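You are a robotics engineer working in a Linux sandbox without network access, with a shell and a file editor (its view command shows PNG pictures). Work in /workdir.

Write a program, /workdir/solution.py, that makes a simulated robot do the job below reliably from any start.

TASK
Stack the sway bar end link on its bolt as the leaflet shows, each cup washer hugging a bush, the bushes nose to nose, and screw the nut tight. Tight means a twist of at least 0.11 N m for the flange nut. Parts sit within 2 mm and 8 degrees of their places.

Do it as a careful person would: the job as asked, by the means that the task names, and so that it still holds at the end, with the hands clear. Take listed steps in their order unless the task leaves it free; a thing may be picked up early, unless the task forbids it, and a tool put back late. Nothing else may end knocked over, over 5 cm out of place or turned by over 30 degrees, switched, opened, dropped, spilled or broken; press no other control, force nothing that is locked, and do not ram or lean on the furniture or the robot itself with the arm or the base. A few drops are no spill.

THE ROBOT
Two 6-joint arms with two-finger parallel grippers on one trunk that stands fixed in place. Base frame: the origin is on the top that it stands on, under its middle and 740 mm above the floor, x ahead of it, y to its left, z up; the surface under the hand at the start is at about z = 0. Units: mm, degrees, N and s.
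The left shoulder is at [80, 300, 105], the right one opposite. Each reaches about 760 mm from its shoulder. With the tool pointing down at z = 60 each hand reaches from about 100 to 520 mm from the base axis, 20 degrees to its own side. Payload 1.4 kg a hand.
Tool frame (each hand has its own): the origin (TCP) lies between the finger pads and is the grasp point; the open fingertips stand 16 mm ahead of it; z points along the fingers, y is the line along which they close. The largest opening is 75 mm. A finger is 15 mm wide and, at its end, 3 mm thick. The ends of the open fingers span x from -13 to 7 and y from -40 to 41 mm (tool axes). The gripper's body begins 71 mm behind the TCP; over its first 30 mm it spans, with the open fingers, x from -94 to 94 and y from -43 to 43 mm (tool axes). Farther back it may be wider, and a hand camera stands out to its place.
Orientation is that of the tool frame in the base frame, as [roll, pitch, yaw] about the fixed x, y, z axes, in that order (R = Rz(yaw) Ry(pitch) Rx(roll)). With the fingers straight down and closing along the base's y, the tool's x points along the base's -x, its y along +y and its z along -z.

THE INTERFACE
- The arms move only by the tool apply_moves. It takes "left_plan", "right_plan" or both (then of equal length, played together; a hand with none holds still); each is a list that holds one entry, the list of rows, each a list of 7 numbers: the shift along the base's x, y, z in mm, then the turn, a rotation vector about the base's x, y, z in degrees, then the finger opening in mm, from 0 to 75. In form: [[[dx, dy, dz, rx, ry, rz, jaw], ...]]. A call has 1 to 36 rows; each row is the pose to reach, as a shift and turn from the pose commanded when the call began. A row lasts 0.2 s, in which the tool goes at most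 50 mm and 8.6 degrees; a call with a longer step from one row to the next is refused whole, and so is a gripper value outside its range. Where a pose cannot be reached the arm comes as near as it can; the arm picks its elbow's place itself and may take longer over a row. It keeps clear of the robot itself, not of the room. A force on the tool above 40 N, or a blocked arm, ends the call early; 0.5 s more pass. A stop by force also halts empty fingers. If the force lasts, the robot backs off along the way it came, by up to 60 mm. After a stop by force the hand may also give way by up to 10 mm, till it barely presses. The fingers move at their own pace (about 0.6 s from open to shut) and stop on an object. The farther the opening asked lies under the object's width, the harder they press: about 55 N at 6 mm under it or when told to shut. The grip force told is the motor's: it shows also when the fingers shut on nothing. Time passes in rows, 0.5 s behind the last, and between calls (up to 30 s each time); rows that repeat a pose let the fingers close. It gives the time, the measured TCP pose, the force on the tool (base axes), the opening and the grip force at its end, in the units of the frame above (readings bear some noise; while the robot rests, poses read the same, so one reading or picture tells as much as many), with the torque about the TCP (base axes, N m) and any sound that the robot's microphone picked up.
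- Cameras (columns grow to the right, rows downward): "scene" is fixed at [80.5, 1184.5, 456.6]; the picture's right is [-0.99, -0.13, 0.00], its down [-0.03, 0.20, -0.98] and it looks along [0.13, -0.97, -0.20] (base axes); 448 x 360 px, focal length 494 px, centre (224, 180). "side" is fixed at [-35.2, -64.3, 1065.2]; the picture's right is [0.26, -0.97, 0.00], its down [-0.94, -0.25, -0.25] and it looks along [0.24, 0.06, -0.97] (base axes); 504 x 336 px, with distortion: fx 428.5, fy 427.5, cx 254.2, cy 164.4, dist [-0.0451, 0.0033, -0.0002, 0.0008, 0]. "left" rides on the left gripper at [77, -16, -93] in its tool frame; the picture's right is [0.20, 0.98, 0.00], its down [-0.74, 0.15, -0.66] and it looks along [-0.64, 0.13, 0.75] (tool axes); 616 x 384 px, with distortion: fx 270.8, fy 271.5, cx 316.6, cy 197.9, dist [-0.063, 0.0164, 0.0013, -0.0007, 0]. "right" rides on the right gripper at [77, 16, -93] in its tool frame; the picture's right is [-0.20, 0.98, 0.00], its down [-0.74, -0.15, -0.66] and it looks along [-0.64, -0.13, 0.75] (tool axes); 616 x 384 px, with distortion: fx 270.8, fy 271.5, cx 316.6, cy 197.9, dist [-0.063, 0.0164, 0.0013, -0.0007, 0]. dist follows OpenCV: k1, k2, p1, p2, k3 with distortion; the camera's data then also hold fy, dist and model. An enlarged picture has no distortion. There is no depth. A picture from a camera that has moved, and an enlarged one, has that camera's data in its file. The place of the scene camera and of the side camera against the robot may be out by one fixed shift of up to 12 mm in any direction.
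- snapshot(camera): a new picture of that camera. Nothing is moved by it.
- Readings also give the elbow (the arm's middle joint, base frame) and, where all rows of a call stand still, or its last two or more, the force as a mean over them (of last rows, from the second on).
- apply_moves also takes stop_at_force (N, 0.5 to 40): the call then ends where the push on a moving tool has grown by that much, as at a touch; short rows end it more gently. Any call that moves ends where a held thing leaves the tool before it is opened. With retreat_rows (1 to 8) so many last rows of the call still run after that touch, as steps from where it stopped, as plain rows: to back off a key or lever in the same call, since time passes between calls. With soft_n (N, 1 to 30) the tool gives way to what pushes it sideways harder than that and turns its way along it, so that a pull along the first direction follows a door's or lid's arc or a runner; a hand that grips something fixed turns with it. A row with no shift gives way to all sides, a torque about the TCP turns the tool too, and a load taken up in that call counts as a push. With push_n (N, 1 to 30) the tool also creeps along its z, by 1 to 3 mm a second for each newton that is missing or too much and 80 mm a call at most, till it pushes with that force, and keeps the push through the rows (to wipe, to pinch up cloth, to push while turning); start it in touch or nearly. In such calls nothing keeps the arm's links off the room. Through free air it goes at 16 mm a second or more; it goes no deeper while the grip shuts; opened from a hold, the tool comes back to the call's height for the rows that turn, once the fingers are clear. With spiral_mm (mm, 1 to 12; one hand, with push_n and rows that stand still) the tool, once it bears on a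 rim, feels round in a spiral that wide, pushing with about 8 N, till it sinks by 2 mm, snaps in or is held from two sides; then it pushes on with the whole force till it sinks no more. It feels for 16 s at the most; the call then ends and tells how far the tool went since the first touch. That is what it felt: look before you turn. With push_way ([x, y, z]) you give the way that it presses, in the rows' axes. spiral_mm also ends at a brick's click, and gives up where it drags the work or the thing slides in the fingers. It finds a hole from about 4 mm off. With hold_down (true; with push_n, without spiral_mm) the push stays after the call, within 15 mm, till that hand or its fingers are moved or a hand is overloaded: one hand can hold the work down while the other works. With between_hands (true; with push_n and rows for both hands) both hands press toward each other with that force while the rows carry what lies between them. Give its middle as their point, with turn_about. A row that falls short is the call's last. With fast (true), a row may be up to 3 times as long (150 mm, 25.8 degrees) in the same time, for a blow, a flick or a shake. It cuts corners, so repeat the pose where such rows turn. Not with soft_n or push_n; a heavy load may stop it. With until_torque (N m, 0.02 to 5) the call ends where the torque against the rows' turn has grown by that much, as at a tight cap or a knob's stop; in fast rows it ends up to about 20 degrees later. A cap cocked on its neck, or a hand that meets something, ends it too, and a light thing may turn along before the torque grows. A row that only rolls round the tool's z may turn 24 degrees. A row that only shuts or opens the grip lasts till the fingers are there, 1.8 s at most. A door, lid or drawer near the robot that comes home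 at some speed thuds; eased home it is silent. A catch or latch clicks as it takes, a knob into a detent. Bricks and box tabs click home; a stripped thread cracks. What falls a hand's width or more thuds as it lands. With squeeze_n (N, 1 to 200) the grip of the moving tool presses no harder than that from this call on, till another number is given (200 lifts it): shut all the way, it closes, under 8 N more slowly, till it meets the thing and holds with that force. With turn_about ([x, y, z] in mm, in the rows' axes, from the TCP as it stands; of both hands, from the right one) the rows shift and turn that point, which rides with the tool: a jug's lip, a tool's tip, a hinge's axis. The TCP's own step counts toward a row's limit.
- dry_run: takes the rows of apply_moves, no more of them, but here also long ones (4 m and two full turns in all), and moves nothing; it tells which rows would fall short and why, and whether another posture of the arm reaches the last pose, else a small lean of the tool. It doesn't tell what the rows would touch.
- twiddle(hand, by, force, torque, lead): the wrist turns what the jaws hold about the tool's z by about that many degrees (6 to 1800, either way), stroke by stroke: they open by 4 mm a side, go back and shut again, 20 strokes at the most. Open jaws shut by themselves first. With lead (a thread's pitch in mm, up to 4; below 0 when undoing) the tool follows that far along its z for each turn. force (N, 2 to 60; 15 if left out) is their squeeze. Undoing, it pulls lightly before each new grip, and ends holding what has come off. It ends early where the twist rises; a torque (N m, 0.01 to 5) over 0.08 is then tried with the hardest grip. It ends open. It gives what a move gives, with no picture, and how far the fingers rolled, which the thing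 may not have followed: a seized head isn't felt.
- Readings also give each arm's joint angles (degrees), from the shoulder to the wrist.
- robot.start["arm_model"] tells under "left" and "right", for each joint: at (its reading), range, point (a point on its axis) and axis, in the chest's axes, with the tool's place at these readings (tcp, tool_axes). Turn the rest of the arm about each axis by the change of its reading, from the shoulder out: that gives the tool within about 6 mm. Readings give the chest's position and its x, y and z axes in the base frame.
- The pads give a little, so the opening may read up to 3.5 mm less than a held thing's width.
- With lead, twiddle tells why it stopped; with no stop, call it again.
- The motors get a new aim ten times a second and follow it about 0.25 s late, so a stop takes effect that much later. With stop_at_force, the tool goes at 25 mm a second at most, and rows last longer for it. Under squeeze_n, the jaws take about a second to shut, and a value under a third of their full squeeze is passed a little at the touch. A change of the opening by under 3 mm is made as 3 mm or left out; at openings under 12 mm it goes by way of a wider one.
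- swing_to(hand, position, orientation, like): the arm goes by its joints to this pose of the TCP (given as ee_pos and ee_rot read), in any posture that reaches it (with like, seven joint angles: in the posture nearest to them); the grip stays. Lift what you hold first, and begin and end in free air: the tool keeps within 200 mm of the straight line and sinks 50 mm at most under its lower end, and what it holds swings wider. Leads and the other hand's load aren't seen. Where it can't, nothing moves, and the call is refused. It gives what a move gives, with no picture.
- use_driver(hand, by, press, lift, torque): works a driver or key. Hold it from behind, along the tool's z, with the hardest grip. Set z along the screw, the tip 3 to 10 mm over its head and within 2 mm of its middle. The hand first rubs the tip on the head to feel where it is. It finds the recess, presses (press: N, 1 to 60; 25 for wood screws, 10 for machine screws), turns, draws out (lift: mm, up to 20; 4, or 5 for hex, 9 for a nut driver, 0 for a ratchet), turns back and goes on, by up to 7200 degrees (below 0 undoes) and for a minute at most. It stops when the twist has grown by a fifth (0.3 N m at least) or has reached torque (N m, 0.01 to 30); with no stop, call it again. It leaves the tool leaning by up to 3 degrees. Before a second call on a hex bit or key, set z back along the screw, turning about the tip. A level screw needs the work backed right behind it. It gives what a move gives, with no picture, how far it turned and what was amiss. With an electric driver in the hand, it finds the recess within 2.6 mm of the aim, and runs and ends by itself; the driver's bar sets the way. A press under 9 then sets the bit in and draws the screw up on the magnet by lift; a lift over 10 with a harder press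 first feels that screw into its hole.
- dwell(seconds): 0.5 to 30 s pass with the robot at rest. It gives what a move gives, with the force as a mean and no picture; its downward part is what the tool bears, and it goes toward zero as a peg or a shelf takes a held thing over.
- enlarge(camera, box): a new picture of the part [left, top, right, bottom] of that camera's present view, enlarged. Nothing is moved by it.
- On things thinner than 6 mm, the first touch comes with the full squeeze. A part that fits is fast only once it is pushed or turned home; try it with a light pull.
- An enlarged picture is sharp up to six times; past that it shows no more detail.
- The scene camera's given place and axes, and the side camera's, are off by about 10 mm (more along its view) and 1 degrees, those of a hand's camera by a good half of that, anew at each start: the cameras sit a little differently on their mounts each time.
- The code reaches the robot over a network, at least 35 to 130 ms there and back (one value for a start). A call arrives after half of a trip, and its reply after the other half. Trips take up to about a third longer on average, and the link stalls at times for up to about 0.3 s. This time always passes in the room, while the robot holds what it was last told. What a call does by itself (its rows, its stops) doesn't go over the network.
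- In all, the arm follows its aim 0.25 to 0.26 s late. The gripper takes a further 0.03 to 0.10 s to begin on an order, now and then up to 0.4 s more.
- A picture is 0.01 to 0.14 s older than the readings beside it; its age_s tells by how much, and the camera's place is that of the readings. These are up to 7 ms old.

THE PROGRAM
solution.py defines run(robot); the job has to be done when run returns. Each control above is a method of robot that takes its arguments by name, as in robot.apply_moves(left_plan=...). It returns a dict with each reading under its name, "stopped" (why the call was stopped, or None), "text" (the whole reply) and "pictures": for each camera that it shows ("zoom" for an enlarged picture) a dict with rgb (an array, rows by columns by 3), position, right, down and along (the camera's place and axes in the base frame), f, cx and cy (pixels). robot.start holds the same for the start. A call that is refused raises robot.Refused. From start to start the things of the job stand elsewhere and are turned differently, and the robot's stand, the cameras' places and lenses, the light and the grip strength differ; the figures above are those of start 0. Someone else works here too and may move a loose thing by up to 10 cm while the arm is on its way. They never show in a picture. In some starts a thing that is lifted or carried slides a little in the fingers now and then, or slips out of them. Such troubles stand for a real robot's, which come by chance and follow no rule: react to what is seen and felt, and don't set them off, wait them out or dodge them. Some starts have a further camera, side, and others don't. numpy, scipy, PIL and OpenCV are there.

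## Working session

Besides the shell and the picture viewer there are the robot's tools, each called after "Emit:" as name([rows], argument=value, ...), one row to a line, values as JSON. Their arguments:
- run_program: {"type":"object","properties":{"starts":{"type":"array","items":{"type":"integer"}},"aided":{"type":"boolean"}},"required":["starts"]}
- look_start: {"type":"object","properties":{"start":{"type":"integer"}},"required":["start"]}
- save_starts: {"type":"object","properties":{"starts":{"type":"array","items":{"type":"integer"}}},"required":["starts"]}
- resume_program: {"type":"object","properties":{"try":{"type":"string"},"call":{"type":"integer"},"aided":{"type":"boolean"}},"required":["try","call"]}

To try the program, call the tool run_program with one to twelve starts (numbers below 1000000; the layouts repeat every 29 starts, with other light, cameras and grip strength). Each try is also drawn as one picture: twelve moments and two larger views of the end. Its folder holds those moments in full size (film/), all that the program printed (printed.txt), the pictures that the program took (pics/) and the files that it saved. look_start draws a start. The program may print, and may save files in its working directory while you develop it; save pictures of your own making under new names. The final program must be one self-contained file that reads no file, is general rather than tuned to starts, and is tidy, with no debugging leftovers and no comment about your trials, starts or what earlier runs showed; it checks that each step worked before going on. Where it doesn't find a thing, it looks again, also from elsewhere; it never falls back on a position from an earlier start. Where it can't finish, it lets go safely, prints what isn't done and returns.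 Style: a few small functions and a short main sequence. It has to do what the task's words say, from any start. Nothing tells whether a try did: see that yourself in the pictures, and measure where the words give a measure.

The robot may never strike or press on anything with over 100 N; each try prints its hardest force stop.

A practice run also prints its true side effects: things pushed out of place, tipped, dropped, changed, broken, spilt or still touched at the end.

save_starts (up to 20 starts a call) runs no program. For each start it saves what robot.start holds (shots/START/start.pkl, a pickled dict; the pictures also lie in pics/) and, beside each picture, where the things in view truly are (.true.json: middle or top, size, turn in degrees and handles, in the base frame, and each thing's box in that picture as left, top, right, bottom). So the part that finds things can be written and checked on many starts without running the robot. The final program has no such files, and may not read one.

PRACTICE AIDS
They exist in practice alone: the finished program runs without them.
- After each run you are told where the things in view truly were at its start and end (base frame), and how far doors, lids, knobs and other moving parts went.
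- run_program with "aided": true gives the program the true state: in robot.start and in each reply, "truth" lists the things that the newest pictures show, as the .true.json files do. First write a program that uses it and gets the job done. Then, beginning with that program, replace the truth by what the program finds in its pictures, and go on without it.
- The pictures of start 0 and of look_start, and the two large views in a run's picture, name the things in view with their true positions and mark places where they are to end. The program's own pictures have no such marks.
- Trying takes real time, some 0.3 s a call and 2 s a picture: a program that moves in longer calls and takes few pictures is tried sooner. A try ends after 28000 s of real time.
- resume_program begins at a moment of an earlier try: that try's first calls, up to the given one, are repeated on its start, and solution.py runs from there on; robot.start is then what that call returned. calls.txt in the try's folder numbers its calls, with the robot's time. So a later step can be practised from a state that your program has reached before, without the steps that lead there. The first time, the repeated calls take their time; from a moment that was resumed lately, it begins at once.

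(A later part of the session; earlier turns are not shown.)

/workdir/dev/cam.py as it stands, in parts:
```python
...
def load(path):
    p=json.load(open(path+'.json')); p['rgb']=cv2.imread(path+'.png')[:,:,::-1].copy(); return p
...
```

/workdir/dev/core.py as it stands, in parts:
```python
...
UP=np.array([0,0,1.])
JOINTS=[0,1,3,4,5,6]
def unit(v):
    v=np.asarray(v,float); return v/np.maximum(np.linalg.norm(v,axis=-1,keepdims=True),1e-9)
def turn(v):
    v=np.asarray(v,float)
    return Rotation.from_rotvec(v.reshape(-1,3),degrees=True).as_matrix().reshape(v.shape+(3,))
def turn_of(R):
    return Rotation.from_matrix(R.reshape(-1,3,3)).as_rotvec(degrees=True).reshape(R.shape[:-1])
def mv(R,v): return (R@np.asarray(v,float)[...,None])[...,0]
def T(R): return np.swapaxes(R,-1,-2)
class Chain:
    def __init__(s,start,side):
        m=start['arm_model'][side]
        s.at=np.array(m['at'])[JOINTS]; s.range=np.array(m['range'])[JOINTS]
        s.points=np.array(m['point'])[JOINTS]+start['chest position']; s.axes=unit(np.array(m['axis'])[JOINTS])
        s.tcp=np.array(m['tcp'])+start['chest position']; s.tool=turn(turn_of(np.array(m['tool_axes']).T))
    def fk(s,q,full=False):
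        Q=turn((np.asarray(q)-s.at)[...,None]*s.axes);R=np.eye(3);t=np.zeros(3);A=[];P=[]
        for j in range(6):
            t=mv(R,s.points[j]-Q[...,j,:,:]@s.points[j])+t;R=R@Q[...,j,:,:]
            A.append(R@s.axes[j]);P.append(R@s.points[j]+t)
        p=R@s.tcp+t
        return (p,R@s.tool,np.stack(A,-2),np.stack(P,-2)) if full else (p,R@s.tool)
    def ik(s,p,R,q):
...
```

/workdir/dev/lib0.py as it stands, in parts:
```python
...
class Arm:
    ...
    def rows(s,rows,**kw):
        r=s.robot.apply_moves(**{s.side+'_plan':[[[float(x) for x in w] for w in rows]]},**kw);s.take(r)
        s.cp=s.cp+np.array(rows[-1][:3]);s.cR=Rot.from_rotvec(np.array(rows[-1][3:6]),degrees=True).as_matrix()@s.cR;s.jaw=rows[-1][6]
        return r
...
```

```bash
cd /workdir/dev; cat > vis.py <<'E'
from core import *
from scipy import ndimage
class View:
    def __init__(s,pic,eye=None,R=None):
        s.K=np.array([[pic['f'],0,pic['cx']-.5],[0,pic.get('fy',pic['f']),pic['cy']-.5],[0,0,1.]])
        s.rgb=np.ascontiguousarray(pic['rgb'])
        if 'dist' in pic: s.rgb=cv2.undistort(s.rgb,s.K,np.array(pic['dist'],float))
        s.eye=np.array(pic['position'],float) if eye is None else eye
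        s.R=turn(turn_of(np.array([pic['right'],pic['down'],pic['along']]).T)) if R is None else R
        s.size=np.array(s.rgb.shape[1::-1])
    def project(s,P):
        x=(P-s.eye)@s.R@s.K.T
        return x[...,:2]/np.maximum(x[...,2:],1)
    def ray(s,uv):
        uv=np.asarray(uv,float)
        return unit(np.concatenate([uv,np.ones_like(uv[...,:1])],-1)@np.linalg.inv(s.K).T@s.R.T)
    def colours(s):
        if not hasattr(s,'_c'):
            r,g,b=np.log(cv2.GaussianBlur(s.rgb.astype(np.float32),(0,0),1.)+20).transpose(2,0,1)
            s._c=np.dstack([(r+g+b)/3,1.5*(r-g),.7*((r+g)/2-b)])
        return s._c
def sample(im,uv):
    uv=uv.astype(np.float32);flat=uv.reshape(len(uv),-1,2)
    return cv2.remap(im,flat[...,0],flat[...,1],cv2.INTER_LINEAR,borderMode=cv2.BORDER_REPLICATE).reshape(uv.shape[:-1]+im.shape[2:])
class Solid:
    """profile: (r,h[,hex]) going from the hole's lower end outward, up and inward"""
    def __init__(s,profile,hexed=(),n=48):
        s.profile=pr=np.array(profile,float);a=np.arange(n)*2*np.pi/n
        r=np.repeat(pr[:,:1],n,1)
        r[list(hexed)]/=np.cos((a+np.pi/6)%(np.pi/3)-np.pi/6)
        V=np.stack([r*np.cos(a),r*np.sin(a),np.repeat(pr[:,1:],n,1)],-1)
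        nxt=np.roll(V,-1,1);up=np.roll(V,-1,0)
        N=unit(np.cross(np.roll(nxt,-1,0)-V,up-nxt))
        ends=np.concatenate([np.stack([V,nxt,N,np.roll(N,1,0)],2),np.stack([V,up,N,np.roll(N,1,1)],2)]).reshape(-1,4,3)
        length=np.linalg.norm(ends[:,1]-ends[:,0],axis=1);k=np.maximum(1,np.round(length/1.5)).astype(int)
        t=np.concatenate([(np.arange(m)+.5)/m for m in k])[:,None];e=np.repeat(ends,k,0)
        s.points=e[:,0]*(1-t)+e[:,1]*t;s.tangents=unit(e[:,1]-e[:,0]);s.faces=e[:,2:];s.length=np.repeat(length/k,k)
        s.sharp=(e[:,2]*e[:,3]).sum(1)<np.cos(np.radians(28))
        s.low=pr[:,1].min();s.high=pr[:,1].max();s.radius=pr[:,0].max()
        g=np.zeros((int((s.high-s.low)*10)+40,int(s.radius*10)+20),np.uint8)
        cv2.fillPoly(g,[np.round((pr-[0,s.low-2])*10).astype(np.int32)],1);s.body=cv2.erode(g,np.ones((3,3)))
    def edges(s,eye):
        look=unit(eye-s.points);front=np.einsum('nkj,nj->nk',s.faces,look)>0
        rim=front[:,0]!=front[:,1]
        i=np.flatnonzero(rim|s.sharp&front[:,0])
        P=s.points[i,None]+look[i,None]*np.arange(.7,40,.7)[:,None]
        row=np.clip((P[...,2]-s.low+2)*10+.5,0,len(s.body)-1).astype(int);col=np.minimum(np.hypot(P[...,0],P[...,1])*10+.5,s.body.shape[1]-1).astype(int)
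        i=i[~s.body[row,col].any(1)]
        return i,rim[i]
def outline(view,solid,c,R):
    i,rim=solid.edges((view.eye-c)@R);P=c+solid.points[i]@R.T
    uv=view.project(P);t=view.project(P+solid.tangents[i]@R.T*solid.length[i,None])-uv
    n=unit(t[:,::-1]*[1,-1])
    ok=((uv>3)&(uv<view.size-4)).all(1)
    return i[ok],P[ok],uv[ok],n[ok],np.linalg.norm(t,axis=1)[ok],rim[ok]
def find_edges(view,uv,n,reach):
    d=np.arange(-np.ceil(reach*2)-2,np.ceil(reach*2)+2.1,.5);t=n[:,::-1]*[1,-1]
    c=sample(view.colours(),uv[:,None,None]+d[:,None,None]*n[:,None,None]+np.linspace(-3,3,5)[:,None]*t[:,None,None]).mean(2)
    g=np.linalg.norm(c[:,4:]-c[:,:-4],axis=2);d=d[2:-2]
    peak=(g[:,1:-1]>=g[:,2:])&(g[:,1:-1]>g[:,:-2])
    k=(peak*np.sqrt(g[:,1:-1])*np.exp(-.5*(d[1:-1]/reach)**2)).argmax(1)+1;j=np.arange(len(uv))
    a,b,c=g[j,k-1],g[j,k],g[j,k+1]
    return d[k]+.25*np.clip((a-c)/np.minimum(a-2*b+c,-1e-6),-1,1),b*peak[j,k-1]
def frame(axis):
    axis=unit(axis);x=unit(np.cross([0.3,1,0.1] if abs(axis[1])<.8 else [1,0,.1],axis));return np.array([x,np.cross(axis,x),axis]).T
def draw(view,items,k=1):
    im=cv2.resize(view.rgb,None,fx=k,fy=k,interpolation=cv2.INTER_CUBIC)
    for solid,c,R in items:
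        for u,r in zip(*[outline(view,solid,c,R)[j] for j in (2,5)]): cv2.circle(im,tuple(np.round(((u+.5)*k-.5)*16).astype(int)),12,(255,0,0) if r else (0,255,0),-1,cv2.LINE_AA,4)
    return im
E
cat > dims.py <<'E'
import pickle,sys
from vis import *
np.set_printoptions(precision=2,suppress=True,linewidth=200)
D=pickle.load(open('cal0.pkl','rb'))
V=lambda tag:[View(p) for t,z,s,p in D if t==tag and z]
M={'w':(lambda p:Solid([(p[0],-3),(p[1],-3),(p[2],p[3]),(p[2],3),(p[4],3),(p[5],p[6]),(p[0],p[6])]),[5.7,12,17,2,15.5,12,-1]),
 'b':(lambda p:Solid([(p[0],-9.5+p[1]),(p[0]+p[1],-9.5),(p[2],-9.5),(p[3],-6),(p[4],-2),(p[5],2),(p[6],p[7]),(p[8],p[7]),(p[8],9.5),(p[0]+p[1],9.5),(p[0],9.5-p[1])]),[5.6,1,12,13.3,14,14,13,6.5,8]),
 't':(lambda p:Solid([(p[0],-22.5+p[1]),(p[0]+p[1],-22.5),(p[2],-22.5),(p[2],22.5),(p[0]+p[1],22.5),(p[0],22.5-p[1])]),[5.6,.8,8]),
 'n':(lambda p:Solid([(p[0],-6),(p[1],-6),(p[1],p[2]),(p[3],p[4]),(p[3],6),(p[0],6)],hexed=(3,4)),[5,11.5,-4.5,8.5,-3])}
def aim(v,uv,c):
    r=v.ray(uv);return v.eye+r*((c-v.eye)@r)
def fit(key,obs):
    f,p=M[key];p=np.array(p,float);p0=p.copy()
    poses=[[np.array(c,float),R] for v,c,R in obs]
    for it,reach in enumerate((12,10,8,6,5,4,3,3,2,2,2,1.5,1.5,1.5)):
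        S=f(p);rows=[];rhs=[];n=len(p)
        for k,((v,_,_),(c,R)) in enumerate(zip(obs,poses)):
            i,P,uv,nn,ln,rim=outline(v,S,c,R);d,g=find_edges(v,uv,nn,reach);w=np.sqrt(np.minimum(g/.08,1)/(1+(d/reach*2)**2))
            J=np.zeros((len(i),n+6*len(obs)))
            for j in range(6):
                dP=np.eye(3)[j] if j<3 else np.cross(np.eye(3)[j-3],P-c)/57.3
                J[:,n+6*k+j]=((v.project(P+.01*dP)-uv)*nn).sum(1)/.01
            if it>3:
              for j in range(n):
                S2=f(p+1e-4*np.eye(n)[j])
                if len(S2.points)==len(S.points): J[:,j]=((v.project(c+S2.points[i]@R.T)-uv)*nn).sum(1)/1e-4
            rows.append(J*w[:,None]);rhs.append(d*w)
            r=unit(c-v.eye);Jp=np.zeros((4,J.shape[1]));Jp[0,n+6*k:n+6*k+3]=r*3;Jp[1:,n+6*k+3:n+6*k+6]=np.eye(3)*.3;rows.append(Jp);rhs.append(np.r_[3*r@(obs[k][1]-c),0,0,0])
        rows.append(np.eye(n,J.shape[1]));rhs.append(p0-p)
        x=np.linalg.lstsq(np.vstack(rows),np.concatenate(rhs))[0];p+=x[:n]
        for k,o in enumerate(poses): o[0]+=x[n+6*k:][:3];o[1]=turn(x[n+6*k+3:][:3])@o[1]
    print(key,p)
    for (v,c0,_),(c,R) in zip(obs,poses): print('  ',c,c-c0,R[:,2]);ims.append(crop(v,S,c,R))
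def crop(v,S,c,R):
    u=(v.project(c)*1.6).astype(int);im=np.pad(draw(v,[(S,c,R)],1.6),((200,200),(200,200),(0,0)));return im[u[1]+40:u[1]+360,u[0]+40:u[0]+360]
ims=[]
def O(tag,k,uv,c,ax,spin=0):
    v=V(tag)[k];c=np.array(c,float);c2=aim(v,np.array(uv)*4/3,c);print(tag,(c2-c).round(1),end=' ');return v,c2,frame(ax)@turn([0,0,spin])
fit('w',[O('wdown',0,(223,127),(362,248,24),-UP),O('wdown',1,(228,136),(362,248,24),-UP),O('wup',0,(220,134),(358,188,27),UP),O('wup',1,(221,145),(358,188,27),UP)])
fit('b',[O('ydown',0,(229,148),(280,-267,21.5),-UP),O('ydown',1,(228,160),(280,-267,21.5),-UP),O('bup',0,(234,150),(384,-118,9.5),UP),O('bup',1,(232,166),(384,-118,9.5),UP)])
fit('t',[O('tube',0,(233,160),(238,-70,22.5),UP),O('tube',1,(231,166),(238,-70,22.5),UP)])
fit('n',[O('nut',0,(212,141),(241,60,6),UP,35),O('nut',1,(215,153),(241,60,6),UP,35)])
cv2.imwrite('m.png',np.vstack([np.hstack(ims[i:i+4]) for i in (0,4,8)])[:,:,::-1])
E
python3 dims.py
```

```text
wdown [-8.8 -1.  -6.8] wdown [ -3.2   0.3 -10.1] wup [-8.1 -0.7 -6.2] wup [-2.6 -0.8 -7.6] w [ 5.98 13.14 16.75  2.99 16.01 12.68 -0.72]
   [354.84 247.03  18.15] [1.62 0.03 1.  ] [-0.03 -0.   -1.  ]
   [359.13 248.06  15.88] [ 0.29 -0.23  2.  ] [-0.02 -0.01 -1.  ]
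   [350.71 187.23  21.07] [ 0.83 -0.09  0.22] [-0.05  0.02  1.  ]
   [355.29 187.34  19.39] [-0.15  0.15  0.  ] [0.01 0.01 1.  ]
ydown [-6.1  1.4 -4.7] ydown [-4.3  1.7 -5.1] bup [-7.9  3.6 -3.2] bup [-5.6  4.2 -6.3] b [ 5.21  1.25 11.4  13.01 13.97 14.07 13.66  6.36  8.11]
   [ 274.12 -265.55   17.38] [0.24 0.01 0.54] [-0.03 -0.   -1.  ]
   [ 275.56 -265.38   16.6 ] [-0.13 -0.11  0.16] [-0.02  0.   -1.  ]
   [ 375.73 -114.87    5.45] [-0.35 -0.51 -0.83] [0.05 0.02 1.  ]
   [ 378.45 -114.47    2.93] [ 0.04 -0.7  -0.27] [0.04 0.01 1.  ]
tube [-8.   3.  -2.2] tube [-6.9  2.7 -4. ] t [5.25 0.88 7.97]
   [229.73 -67.61  19.76] [-0.26 -0.59 -0.58] [ 0.02 -0.    1.  ]
   [231.61 -67.18  19.19] [0.49 0.12 0.65] [ 0.02 -0.    1.  ]
nut [-7.5  1.3 -5. ] nut [-5.1 -0.2 -6. ] n [ 5.16 11.15 -3.75  8.46 -2.74]
   [233.78  61.06   1.26] [ 0.33 -0.29  0.29] [0.01 0.01 1.  ]
   [235.96  59.68   0.07] [ 0.03 -0.08  0.04] [0.05 0.   1.  ]
```

View /workdir/dev/m.png

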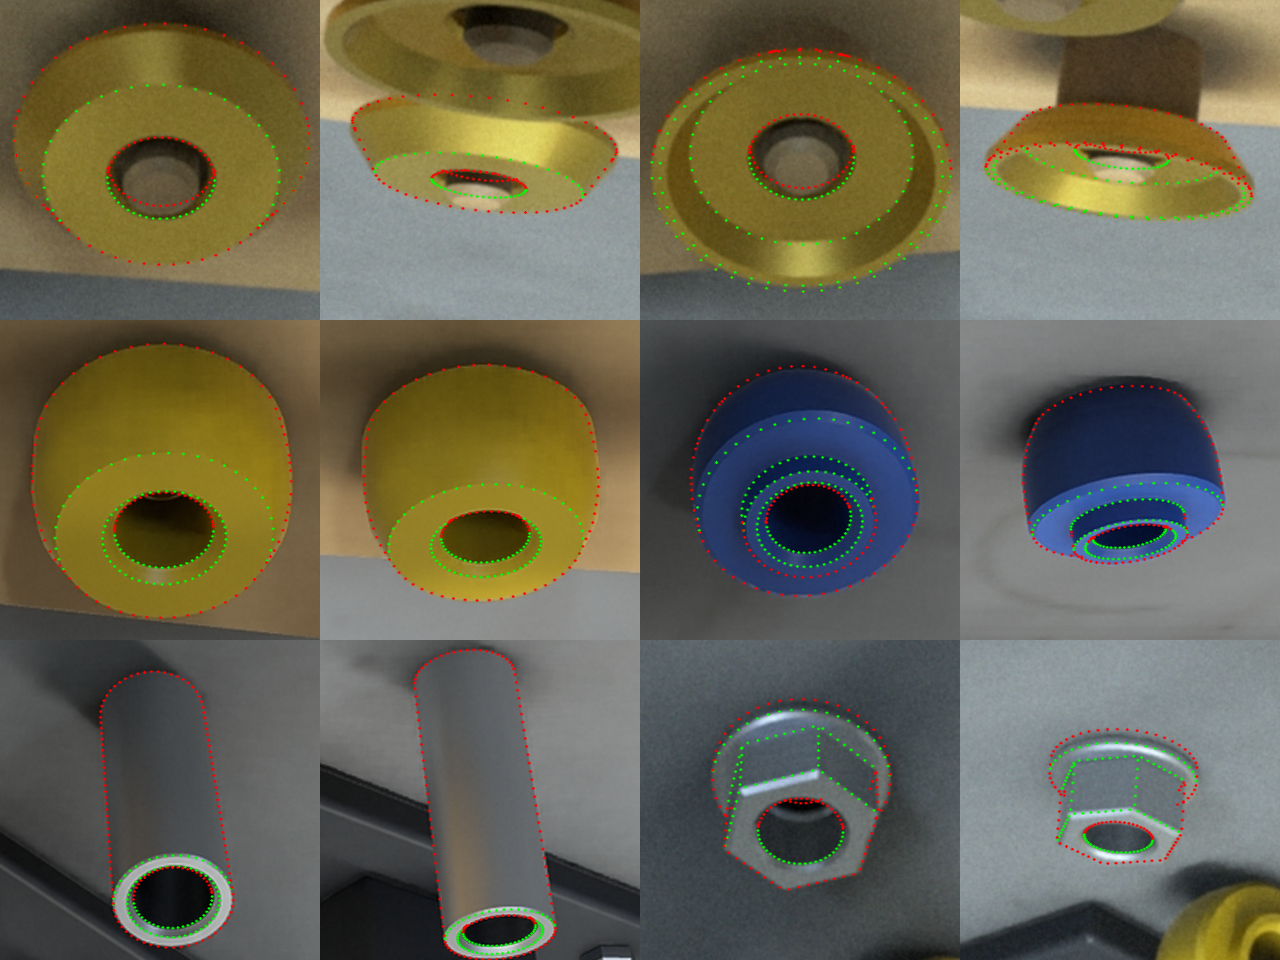

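```bash
cd /workdir/dev; cat > design.py <<'E'
import pickle
from core import *
np.set_printoptions(precision=2,suppress=True,linewidth=200)
st=pickle.load(open('../shots/0/start.pkl','rb'));K=Chain(st,'left')
m=np.array([77,-16,-93.]);M=turn(turn_of(np.array([[.2,.98,0],[-.74,.15,-.66],[-.64,.13,.75]]).T))
rng=np.random.default_rng(0)
Q=np.round(rng.uniform([-50,-60,30,20,35,-110],[85,40,120,84,145,110],(400000,6))/5)*5
p,R,A,P=K.fk(Q,True)
hand=np.array([[0,0,16],[88,-16,-115],[-97,40,-45],[-97,-40,-45],[-110,0,-170],[5,45,-60],[5,-45,-60]])
H=p[:,None]+hand@T(R);eye=p+R@m
rad=np.hypot(H[...,0]-60,H[...,1]-300)
ok=(H[...,2].min(1)>222)&(p[:,2]<380)&((H[...,0]-np.maximum(0,H[...,2]-285)*3).max(1)<440)&(rad.min(1)>120)&(H[...,1].min(1)>20)&(H[...,0].min(1)>110)
Q=Q[ok][:5000];print(ok.sum())
def cam(Q,y=np.zeros(12)):
    p,R=K.fk(Q+y[:6]);return p+R@(m+y[6:9]),R@turn(y[9:])@M
def see(c,Rc,X):
    x=(X[None]-c[:,None])@Rc;uv=x[...,:2]/np.maximum(x[...,2:],1)*271+[316,198];u,v=uv[...,0],uv[...,1]
    return uv,(u>15)&(u<600)&(v>12)&(v<290)&(np.abs(u-316)>(v-145)*.75)
gx,gy=np.meshgrid(np.arange(110,520,20),np.arange(0,610,20));G=np.stack([gx,gy,0*gx+10],-1).reshape(-1,3);G=G[np.hypot(G[:,0]-60,G[:,1]-300)>100]
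c,Rc=cam(Q);uv,vis=see(c,Rc,G);d=G[None]-c[:,None];dist=np.linalg.norm(d,axis=2)
qual=vis*np.clip((620-dist)/200,0,1)*np.clip((-d[...,2]/dist-.45)/.25,0,1)
pick=[]
for it in range(18):
    if len(pick)==6: pick.pop(0)
    cov=qual[pick].sum(0);pick.append(np.argmax(np.exp(-cov*1.2).sum()-np.exp(-(cov+qual)*1.2).sum(1)))
print(np.percentile(qual[pick].sum(0),[0,5,25,50]))
# information design
work=np.array([[40,20,55,78,90,0],[0,20,120,20,90,0],[50,30,100,30,90,40],[-30,0,130,30,90,0],[45,15,60,80,110,50],[45,15,60,80,70,-50.]])
def tcp(y):
    c,Rc=cam(work,y);c0,R0=cam(work);return np.c_[c+mv(Rc,[0,0,120]),3*turn_of(Rc@T(R0))].ravel()
W=np.array([(tcp(e*.01)-tcp(e*0))/.01 for e in np.eye(12)]).T
infos=[]
for ly in (-100,50,250):
    X=np.array([[490+z*.36,ly+y,z] for y in (-170,0,170) for z in (40,200)]+[[300,ly*.7+y,10] for y in(-40,)])
    uv,vis=see(c,Rc,X);dist=np.linalg.norm(X[None]-c[:,None],axis=2);vis=vis&(dist<600)
    J=np.zeros(uv.shape+(12+X.size,))
    for j,e in enumerate(np.eye(12)): J[...,j]=(see(*cam(Q,e*.01),X)[0]-uv)/.01
    for k in range(len(X)):
        for j in range(3): J[:,k,:,12+3*k+j]=(see(c,Rc,X[k:k+1]+np.eye(3)[j]*.01)[0][:,0]-uv[:,k])/.01
    J=(J*vis[...,None,None]).reshape(len(Q),-1,J.shape[-1])/.4;infos.append(T(J)@J)
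pr=np.diag(1/np.array([.3,1,1,1,1.5,2,1,1,1,.4,.4,.4]+[300]*X.size)**2)
ex=[]
for it in range(14):
    if len(ex)==6: ex.pop(0)
    cost=sum(np.einsum('ij,njk,ik->n',W,np.linalg.inv(pr+I[pick+ex].sum(0)+I)[:,:12,:12],W) for I in infos);cost[ex]=1e9;ex.append(cost.argmin())
print(np.sqrt(cost.min()/18))
for i in sorted(pick+ex,key=lambda i:Q[i][0]): print(i in pick,Q[i].astype(int).tolist(),K.fk(Q[i])[0].round(),c[i].round(),Rc[i][:,2])
E
python3 design.py
```

```text
32004
[0.31 1.56 2.25 2.85]
2.3660550477812
False [-50, -25, 85, 75, 50, -60] [270. 430. 343.] [151. 451. 330.] [ 0.98 -0.18  0.12]
True [-40, -25, 105, 85, 60, 95] [286. 332. 257.] [292. 312. 378.] [-0.06  0.17 -0.98]
True [-40, -25, 105, 75, 50, 110] [323. 340. 294.] [309. 339. 415.] [ 0.1   0.01 -0.99]
True [-40, -15, 90, 80, 75, 65] [305. 399. 270.] [289. 320. 362.] [ 0.12  0.66 -0.74]
False [-40, -20, 120, 25, 50, -85] [389. 480. 235.] [289. 549. 229.] [ 0.81 -0.58  0.05]
True [-10, -25, 105, 80, 55, 85] [279. 205. 271.] [249. 189. 388.] [ 0.25  0.15 -0.96]
True [0, -10, 100, 75, 130, -100] [331. 440. 259.] [298. 440. 376.] [ 0.28 -0.02 -0.96]
False [15, 5, 85, 50, 50, -5] [405. 100. 244.] [313. 179. 253.] [ 0.76 -0.65 -0.06]
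False [25, 25, 50, 50, 115, -100] [583. 177. 353.] [508. 247. 419.] [ 0.61 -0.59 -0.54]
True [35, -35, 110, 80, 115, -110] [278. 279. 261.] [264. 327. 372.] [ 0.1  -0.4  -0.91]
False [45, -5, 60, 80, 80, 25] [239.  54. 364.] [137. 114. 390.] [ 0.85 -0.49 -0.2 ]
False [75, -30, 120, 25, 140, 25] [247.  47. 275.] [137.  67. 228.] [ 0.9  -0.16  0.4 ]
```

```bash
cd /workdir/dev; cat > arm.py <<'E'
from core import *
from vis import *
class Arm:
    def __init__(s,robot,side):
        s.robot,s.side,s.chain=robot,side,Chain(robot.start,side)
        s.lens=robot.start['pictures'][side];s.jaw=75.
        s.read(robot.start);s.aim=s.chain.fk(s.q)
        v=View(s.lens);p,R=s.aim;s.mount=((v.eye-p)@R,R.T@v.R)
    def read(s,r):
        s.reply=r;s.p=np.array(r[s.side+'_ee_pos']);s.R=Rotation.from_euler('xyz',r[s.side+'_ee_rot'],degrees=True).as_matrix()
        s.q=s.chain.ik(s.p,s.R,np.array(r[s.side+'_joint angles'])[JOINTS])[0];s.width=r[s.side+'_gripper_width']
    def play(s,path,jaw=None,**kw):
        s.jaw=s.jaw if jaw is None else jaw
        path=np.array(path)
        for part in np.array_split(path,(len(path)+23)//24):
            p,R=s.chain.fk(part);rows=np.c_[p-s.aim[0],turn_of(R@s.aim[1].T),np.full(len(p),s.jaw)]
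            s.read(s.robot.apply_moves(**{s.side+'_plan':[rows.tolist()]},**kw));s.aim=p[-1],R[-1]
            if np.linalg.norm(s.p-p[-1])>15: print('short',s.side,part[-1].round(),s.q.round(),s.reply['text'][:0]);s.aim=s.p,s.R
    def glide(s,q,hold=0,**kw):
        q0=s.chain.ik(*s.aim,s.q)[0];t=np.linspace(0,1,200)[:,None];Q=q0+(q-q0)*t;p,R=s.chain.fk(Q)
        d=np.r_[0,np.cumsum(np.maximum(np.linalg.norm(np.diff(p,axis=0),axis=1)/40,np.linalg.norm(turn_of(R[1:]@T(R[:-1])),axis=1)/8)+1e-9)]
        k=np.interp(np.linspace(0,d[-1],int(d[-1])+2)[1:],d,t[:,0]);s.play(list(q0+(q-q0)*k[:,None])+[q]*hold,**kw)
    def pixel(s,P):
        p,R=s.chain.fk(s.q);x=(P-p-R@s.mount[0])@R@s.mount[1];L=s.lens
        return cv2.projectPoints(x[None],np.zeros(3),np.zeros(3),np.array([[L['f'],0,L['cx']],[0,L['fy'],L['cy']],[0,0,1.]]),np.array(L['dist']))[0].ravel()
    def zoom(s,uv,k):
        half=np.array([308,192])/k;uv=np.clip(uv,half,[616,384]-half)
        return s.robot.enlarge(camera=s.side,box=np.round(np.r_[uv-half,uv+half]).astype(int).tolist())['pictures']['zoom']
E
cat > collect.py <<'E'
import pickle
VIEWS=[[-40,-15,90,80,75,65],[-40,-25,105,80,55,100],[-10,-25,105,80,55,85],[25,-15,90,82,70,50],[20,5,85,50,50,-5],[-20,-20,120,25,55,-70],[-45,-25,85,75,55,-60],
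 [0,-10,100,75,130,-100],[35,-35,110,80,115,-110],[60,-25,100,83,90,-20],[45,-5,60,80,80,25],[70,-10,95,60,125,50]]
def run(robot):
    LOG=[];things=[t for t in robot.start['truth']['things'] if 'board' not in t['name'] and 'leaf' not in t['name'] and 'cam' not in t['name']] if isinstance(robot.start['truth'],dict) else [t for t in robot.start['truth'] if 'board' not in t['name'] and 'leaf' not in t['name'] and 'cam' not in t['name']]
    arms=[Arm(robot,s) for s in ('left','right')]
    def log(A,tag,pic,**k): LOG.append(dict(side=A.side,tag=tag,pic=pic,q=A.q,p=A.p,R=A.R,aim=A.aim,w=A.width,**k))
    best={}
    for A in arms:
        p,R=A.chain.fk(np.array(VIEWS,float));eye=p+R@A.mount[0]
        for k,t in enumerate(things):
            d=np.array(t['centre'])-eye;x=np.einsum('ni,nij->nj',d,R@A.mount[1]);u,v=(x[:,:2]/np.maximum(x[:,2:],1)*271+[316,198]).T;n=np.linalg.norm(d,axis=1)
            cost=n+4*abs(np.degrees(np.arccos(-d[:,2]/n))-35)+1e4*~((u>30)&(u<590)&(v>25)&(v<280)&(np.abs(u-316)>(v-135)*.75))
            best.setdefault(k,[]);best[k]+=[(c,A.side,i) for i,c in enumerate(cost) if c<1e4]
    for A in arms:
        log(A,'start',robot.start['pictures'][A.side])
        q=A.q.copy();q[1:4]=[-15,90,82];q[0]=min(q[0],-20);A.glide(q)
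    for A in arms:
        for i,q in enumerate(VIEWS):
            A.glide(np.array(q,float),jaw=75 if i==0 else 0,hold=2)
            if i==0:
                log(A,'fingers',A.zoom(np.array([316,175]),3.2));A.glide(np.array(q,float),jaw=20,hold=3);log(A,'fingers',A.zoom(np.array([316,175]),6));A.glide(np.array(q,float),jaw=0,hold=3)
            log(A,'view',robot.snapshot(camera=A.side)['pictures'][A.side],i=i)
            for k,t in enumerate(things):
                if (A.side,i) in [b[1:] for b in sorted(best[k])[:2]]: log(A,'part',A.zoom(A.pixel(np.array(t['centre'])),5),thing=t,i=i)
        A.glide(np.array([-20,-25,100,80,90,0.]))
    pickle.dump((LOG,{k:v for k,v in robot.start.items() if k!='pictures'}),open('log.pkl','wb'))
E
cat > build.sh <<'E'
#!/bin/bash
cd /workdir/dev; for f in "$@"; do grep -v -E '^from (core|vis|arm) import' $f; done > ../solution.py
E
chmod +x build.sh; ./build.sh core.py vis.py arm.py collect.py
python3 - <<'E'
import pickle
from core import *
from collect import VIEWS
st=pickle.load(open('../shots/0/start.pkl','rb'));K=Chain(st,'left')
hand=np.array([[0,0,16],[88,-16,-115],[-97,40,-45],[-97,-40,-45],[-110,0,-170],[5,45,-60],[5,-45,-60]])
V=np.array([[0,25,76,79,90,0],[-20,-15,90,82,90,0]]+VIEWS+[[-20,-25,100,80,90,0]],float)
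for a,b in zip(V,V[1:]):
    p,R=K.fk(a+(b-a)*np.linspace(0,1,20)[:,None]);H=p[:,None]+hand@T(R)
    print(b,p[-1].round(),'zmin',H[...,2].min().round(),'xmax',H[...,0].max().round(),'ymin',H[...,1].min().round(),'rad',np.hypot(H[...,0]-60,H[...,1]-300).min().round())
E
```

```text
[-20. -15.  90.  82.  90.   0.] [273. 377. 243.] zmin 100.0 xmax 510.0 ymin 255.0 rad 102.0
[-40. -15.  90.  80.  75.  65.] [305. 399. 270.] zmin 228.0 xmax 354.0 ymin 284.0 rad 102.0
[-40. -25. 105.  80.  55. 100.] [305. 335. 274.] zmin 242.0 xmax 315.0 ymin 305.0 rad 165.0
[-10. -25. 105.  80.  55.  85.] [279. 205. 271.] zmin 241.0 xmax 315.0 ymin 191.0 rad 165.0
[ 25. -15.  90.  82.  70.  50.] [233. 121. 269.] zmin 241.0 xmax 337.0 ymin 111.0 rad 170.0
[20.  5. 85. 50. 50. -5.] [387.  70. 244.] zmin 234.0 xmax 468.0 ymin 53.0 rad 184.0
[-20. -20. 120.  25.  55. -70.] [424. 367. 223.] zmin 210.0 xmax 475.0 ymin 53.0 rad 229.0
[-45. -25.  85.  75.  55. -60.] [274. 424. 339.] zmin 215.0 xmax 437.0 ymin 282.0 rad 148.0
[   0.  -10.  100.   75.  130. -100.] [331. 440. 259.] zmin 223.0 xmax 364.0 ymin 248.0 rad 148.0
[  35.  -35.  110.   80.  115. -110.] [278. 279. 261.] zmin 223.0 xmax 364.0 ymin 182.0 rad 124.0
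[ 60. -25. 100.  83.  90. -20.] [164. 151. 227.] zmin 212.0 xmax 287.0 ymin 68.0 rad 64.0
[45. -5. 60. 80. 80. 25.] [239.  54. 364.] zmin 212.0 xmax 319.0 ymin 29.0 rad 64.0
[ 70. -10.  95.  60. 125.  50.] [234.  21. 242.] zmin 231.0 xmax 319.0 ymin -11.0 rad 181.0
[-20. -25. 100.  80.  90.   0.] [240. 365. 229.] zmin 215.0 xmax 365.0 ymin -11.0 rad 65.0
```

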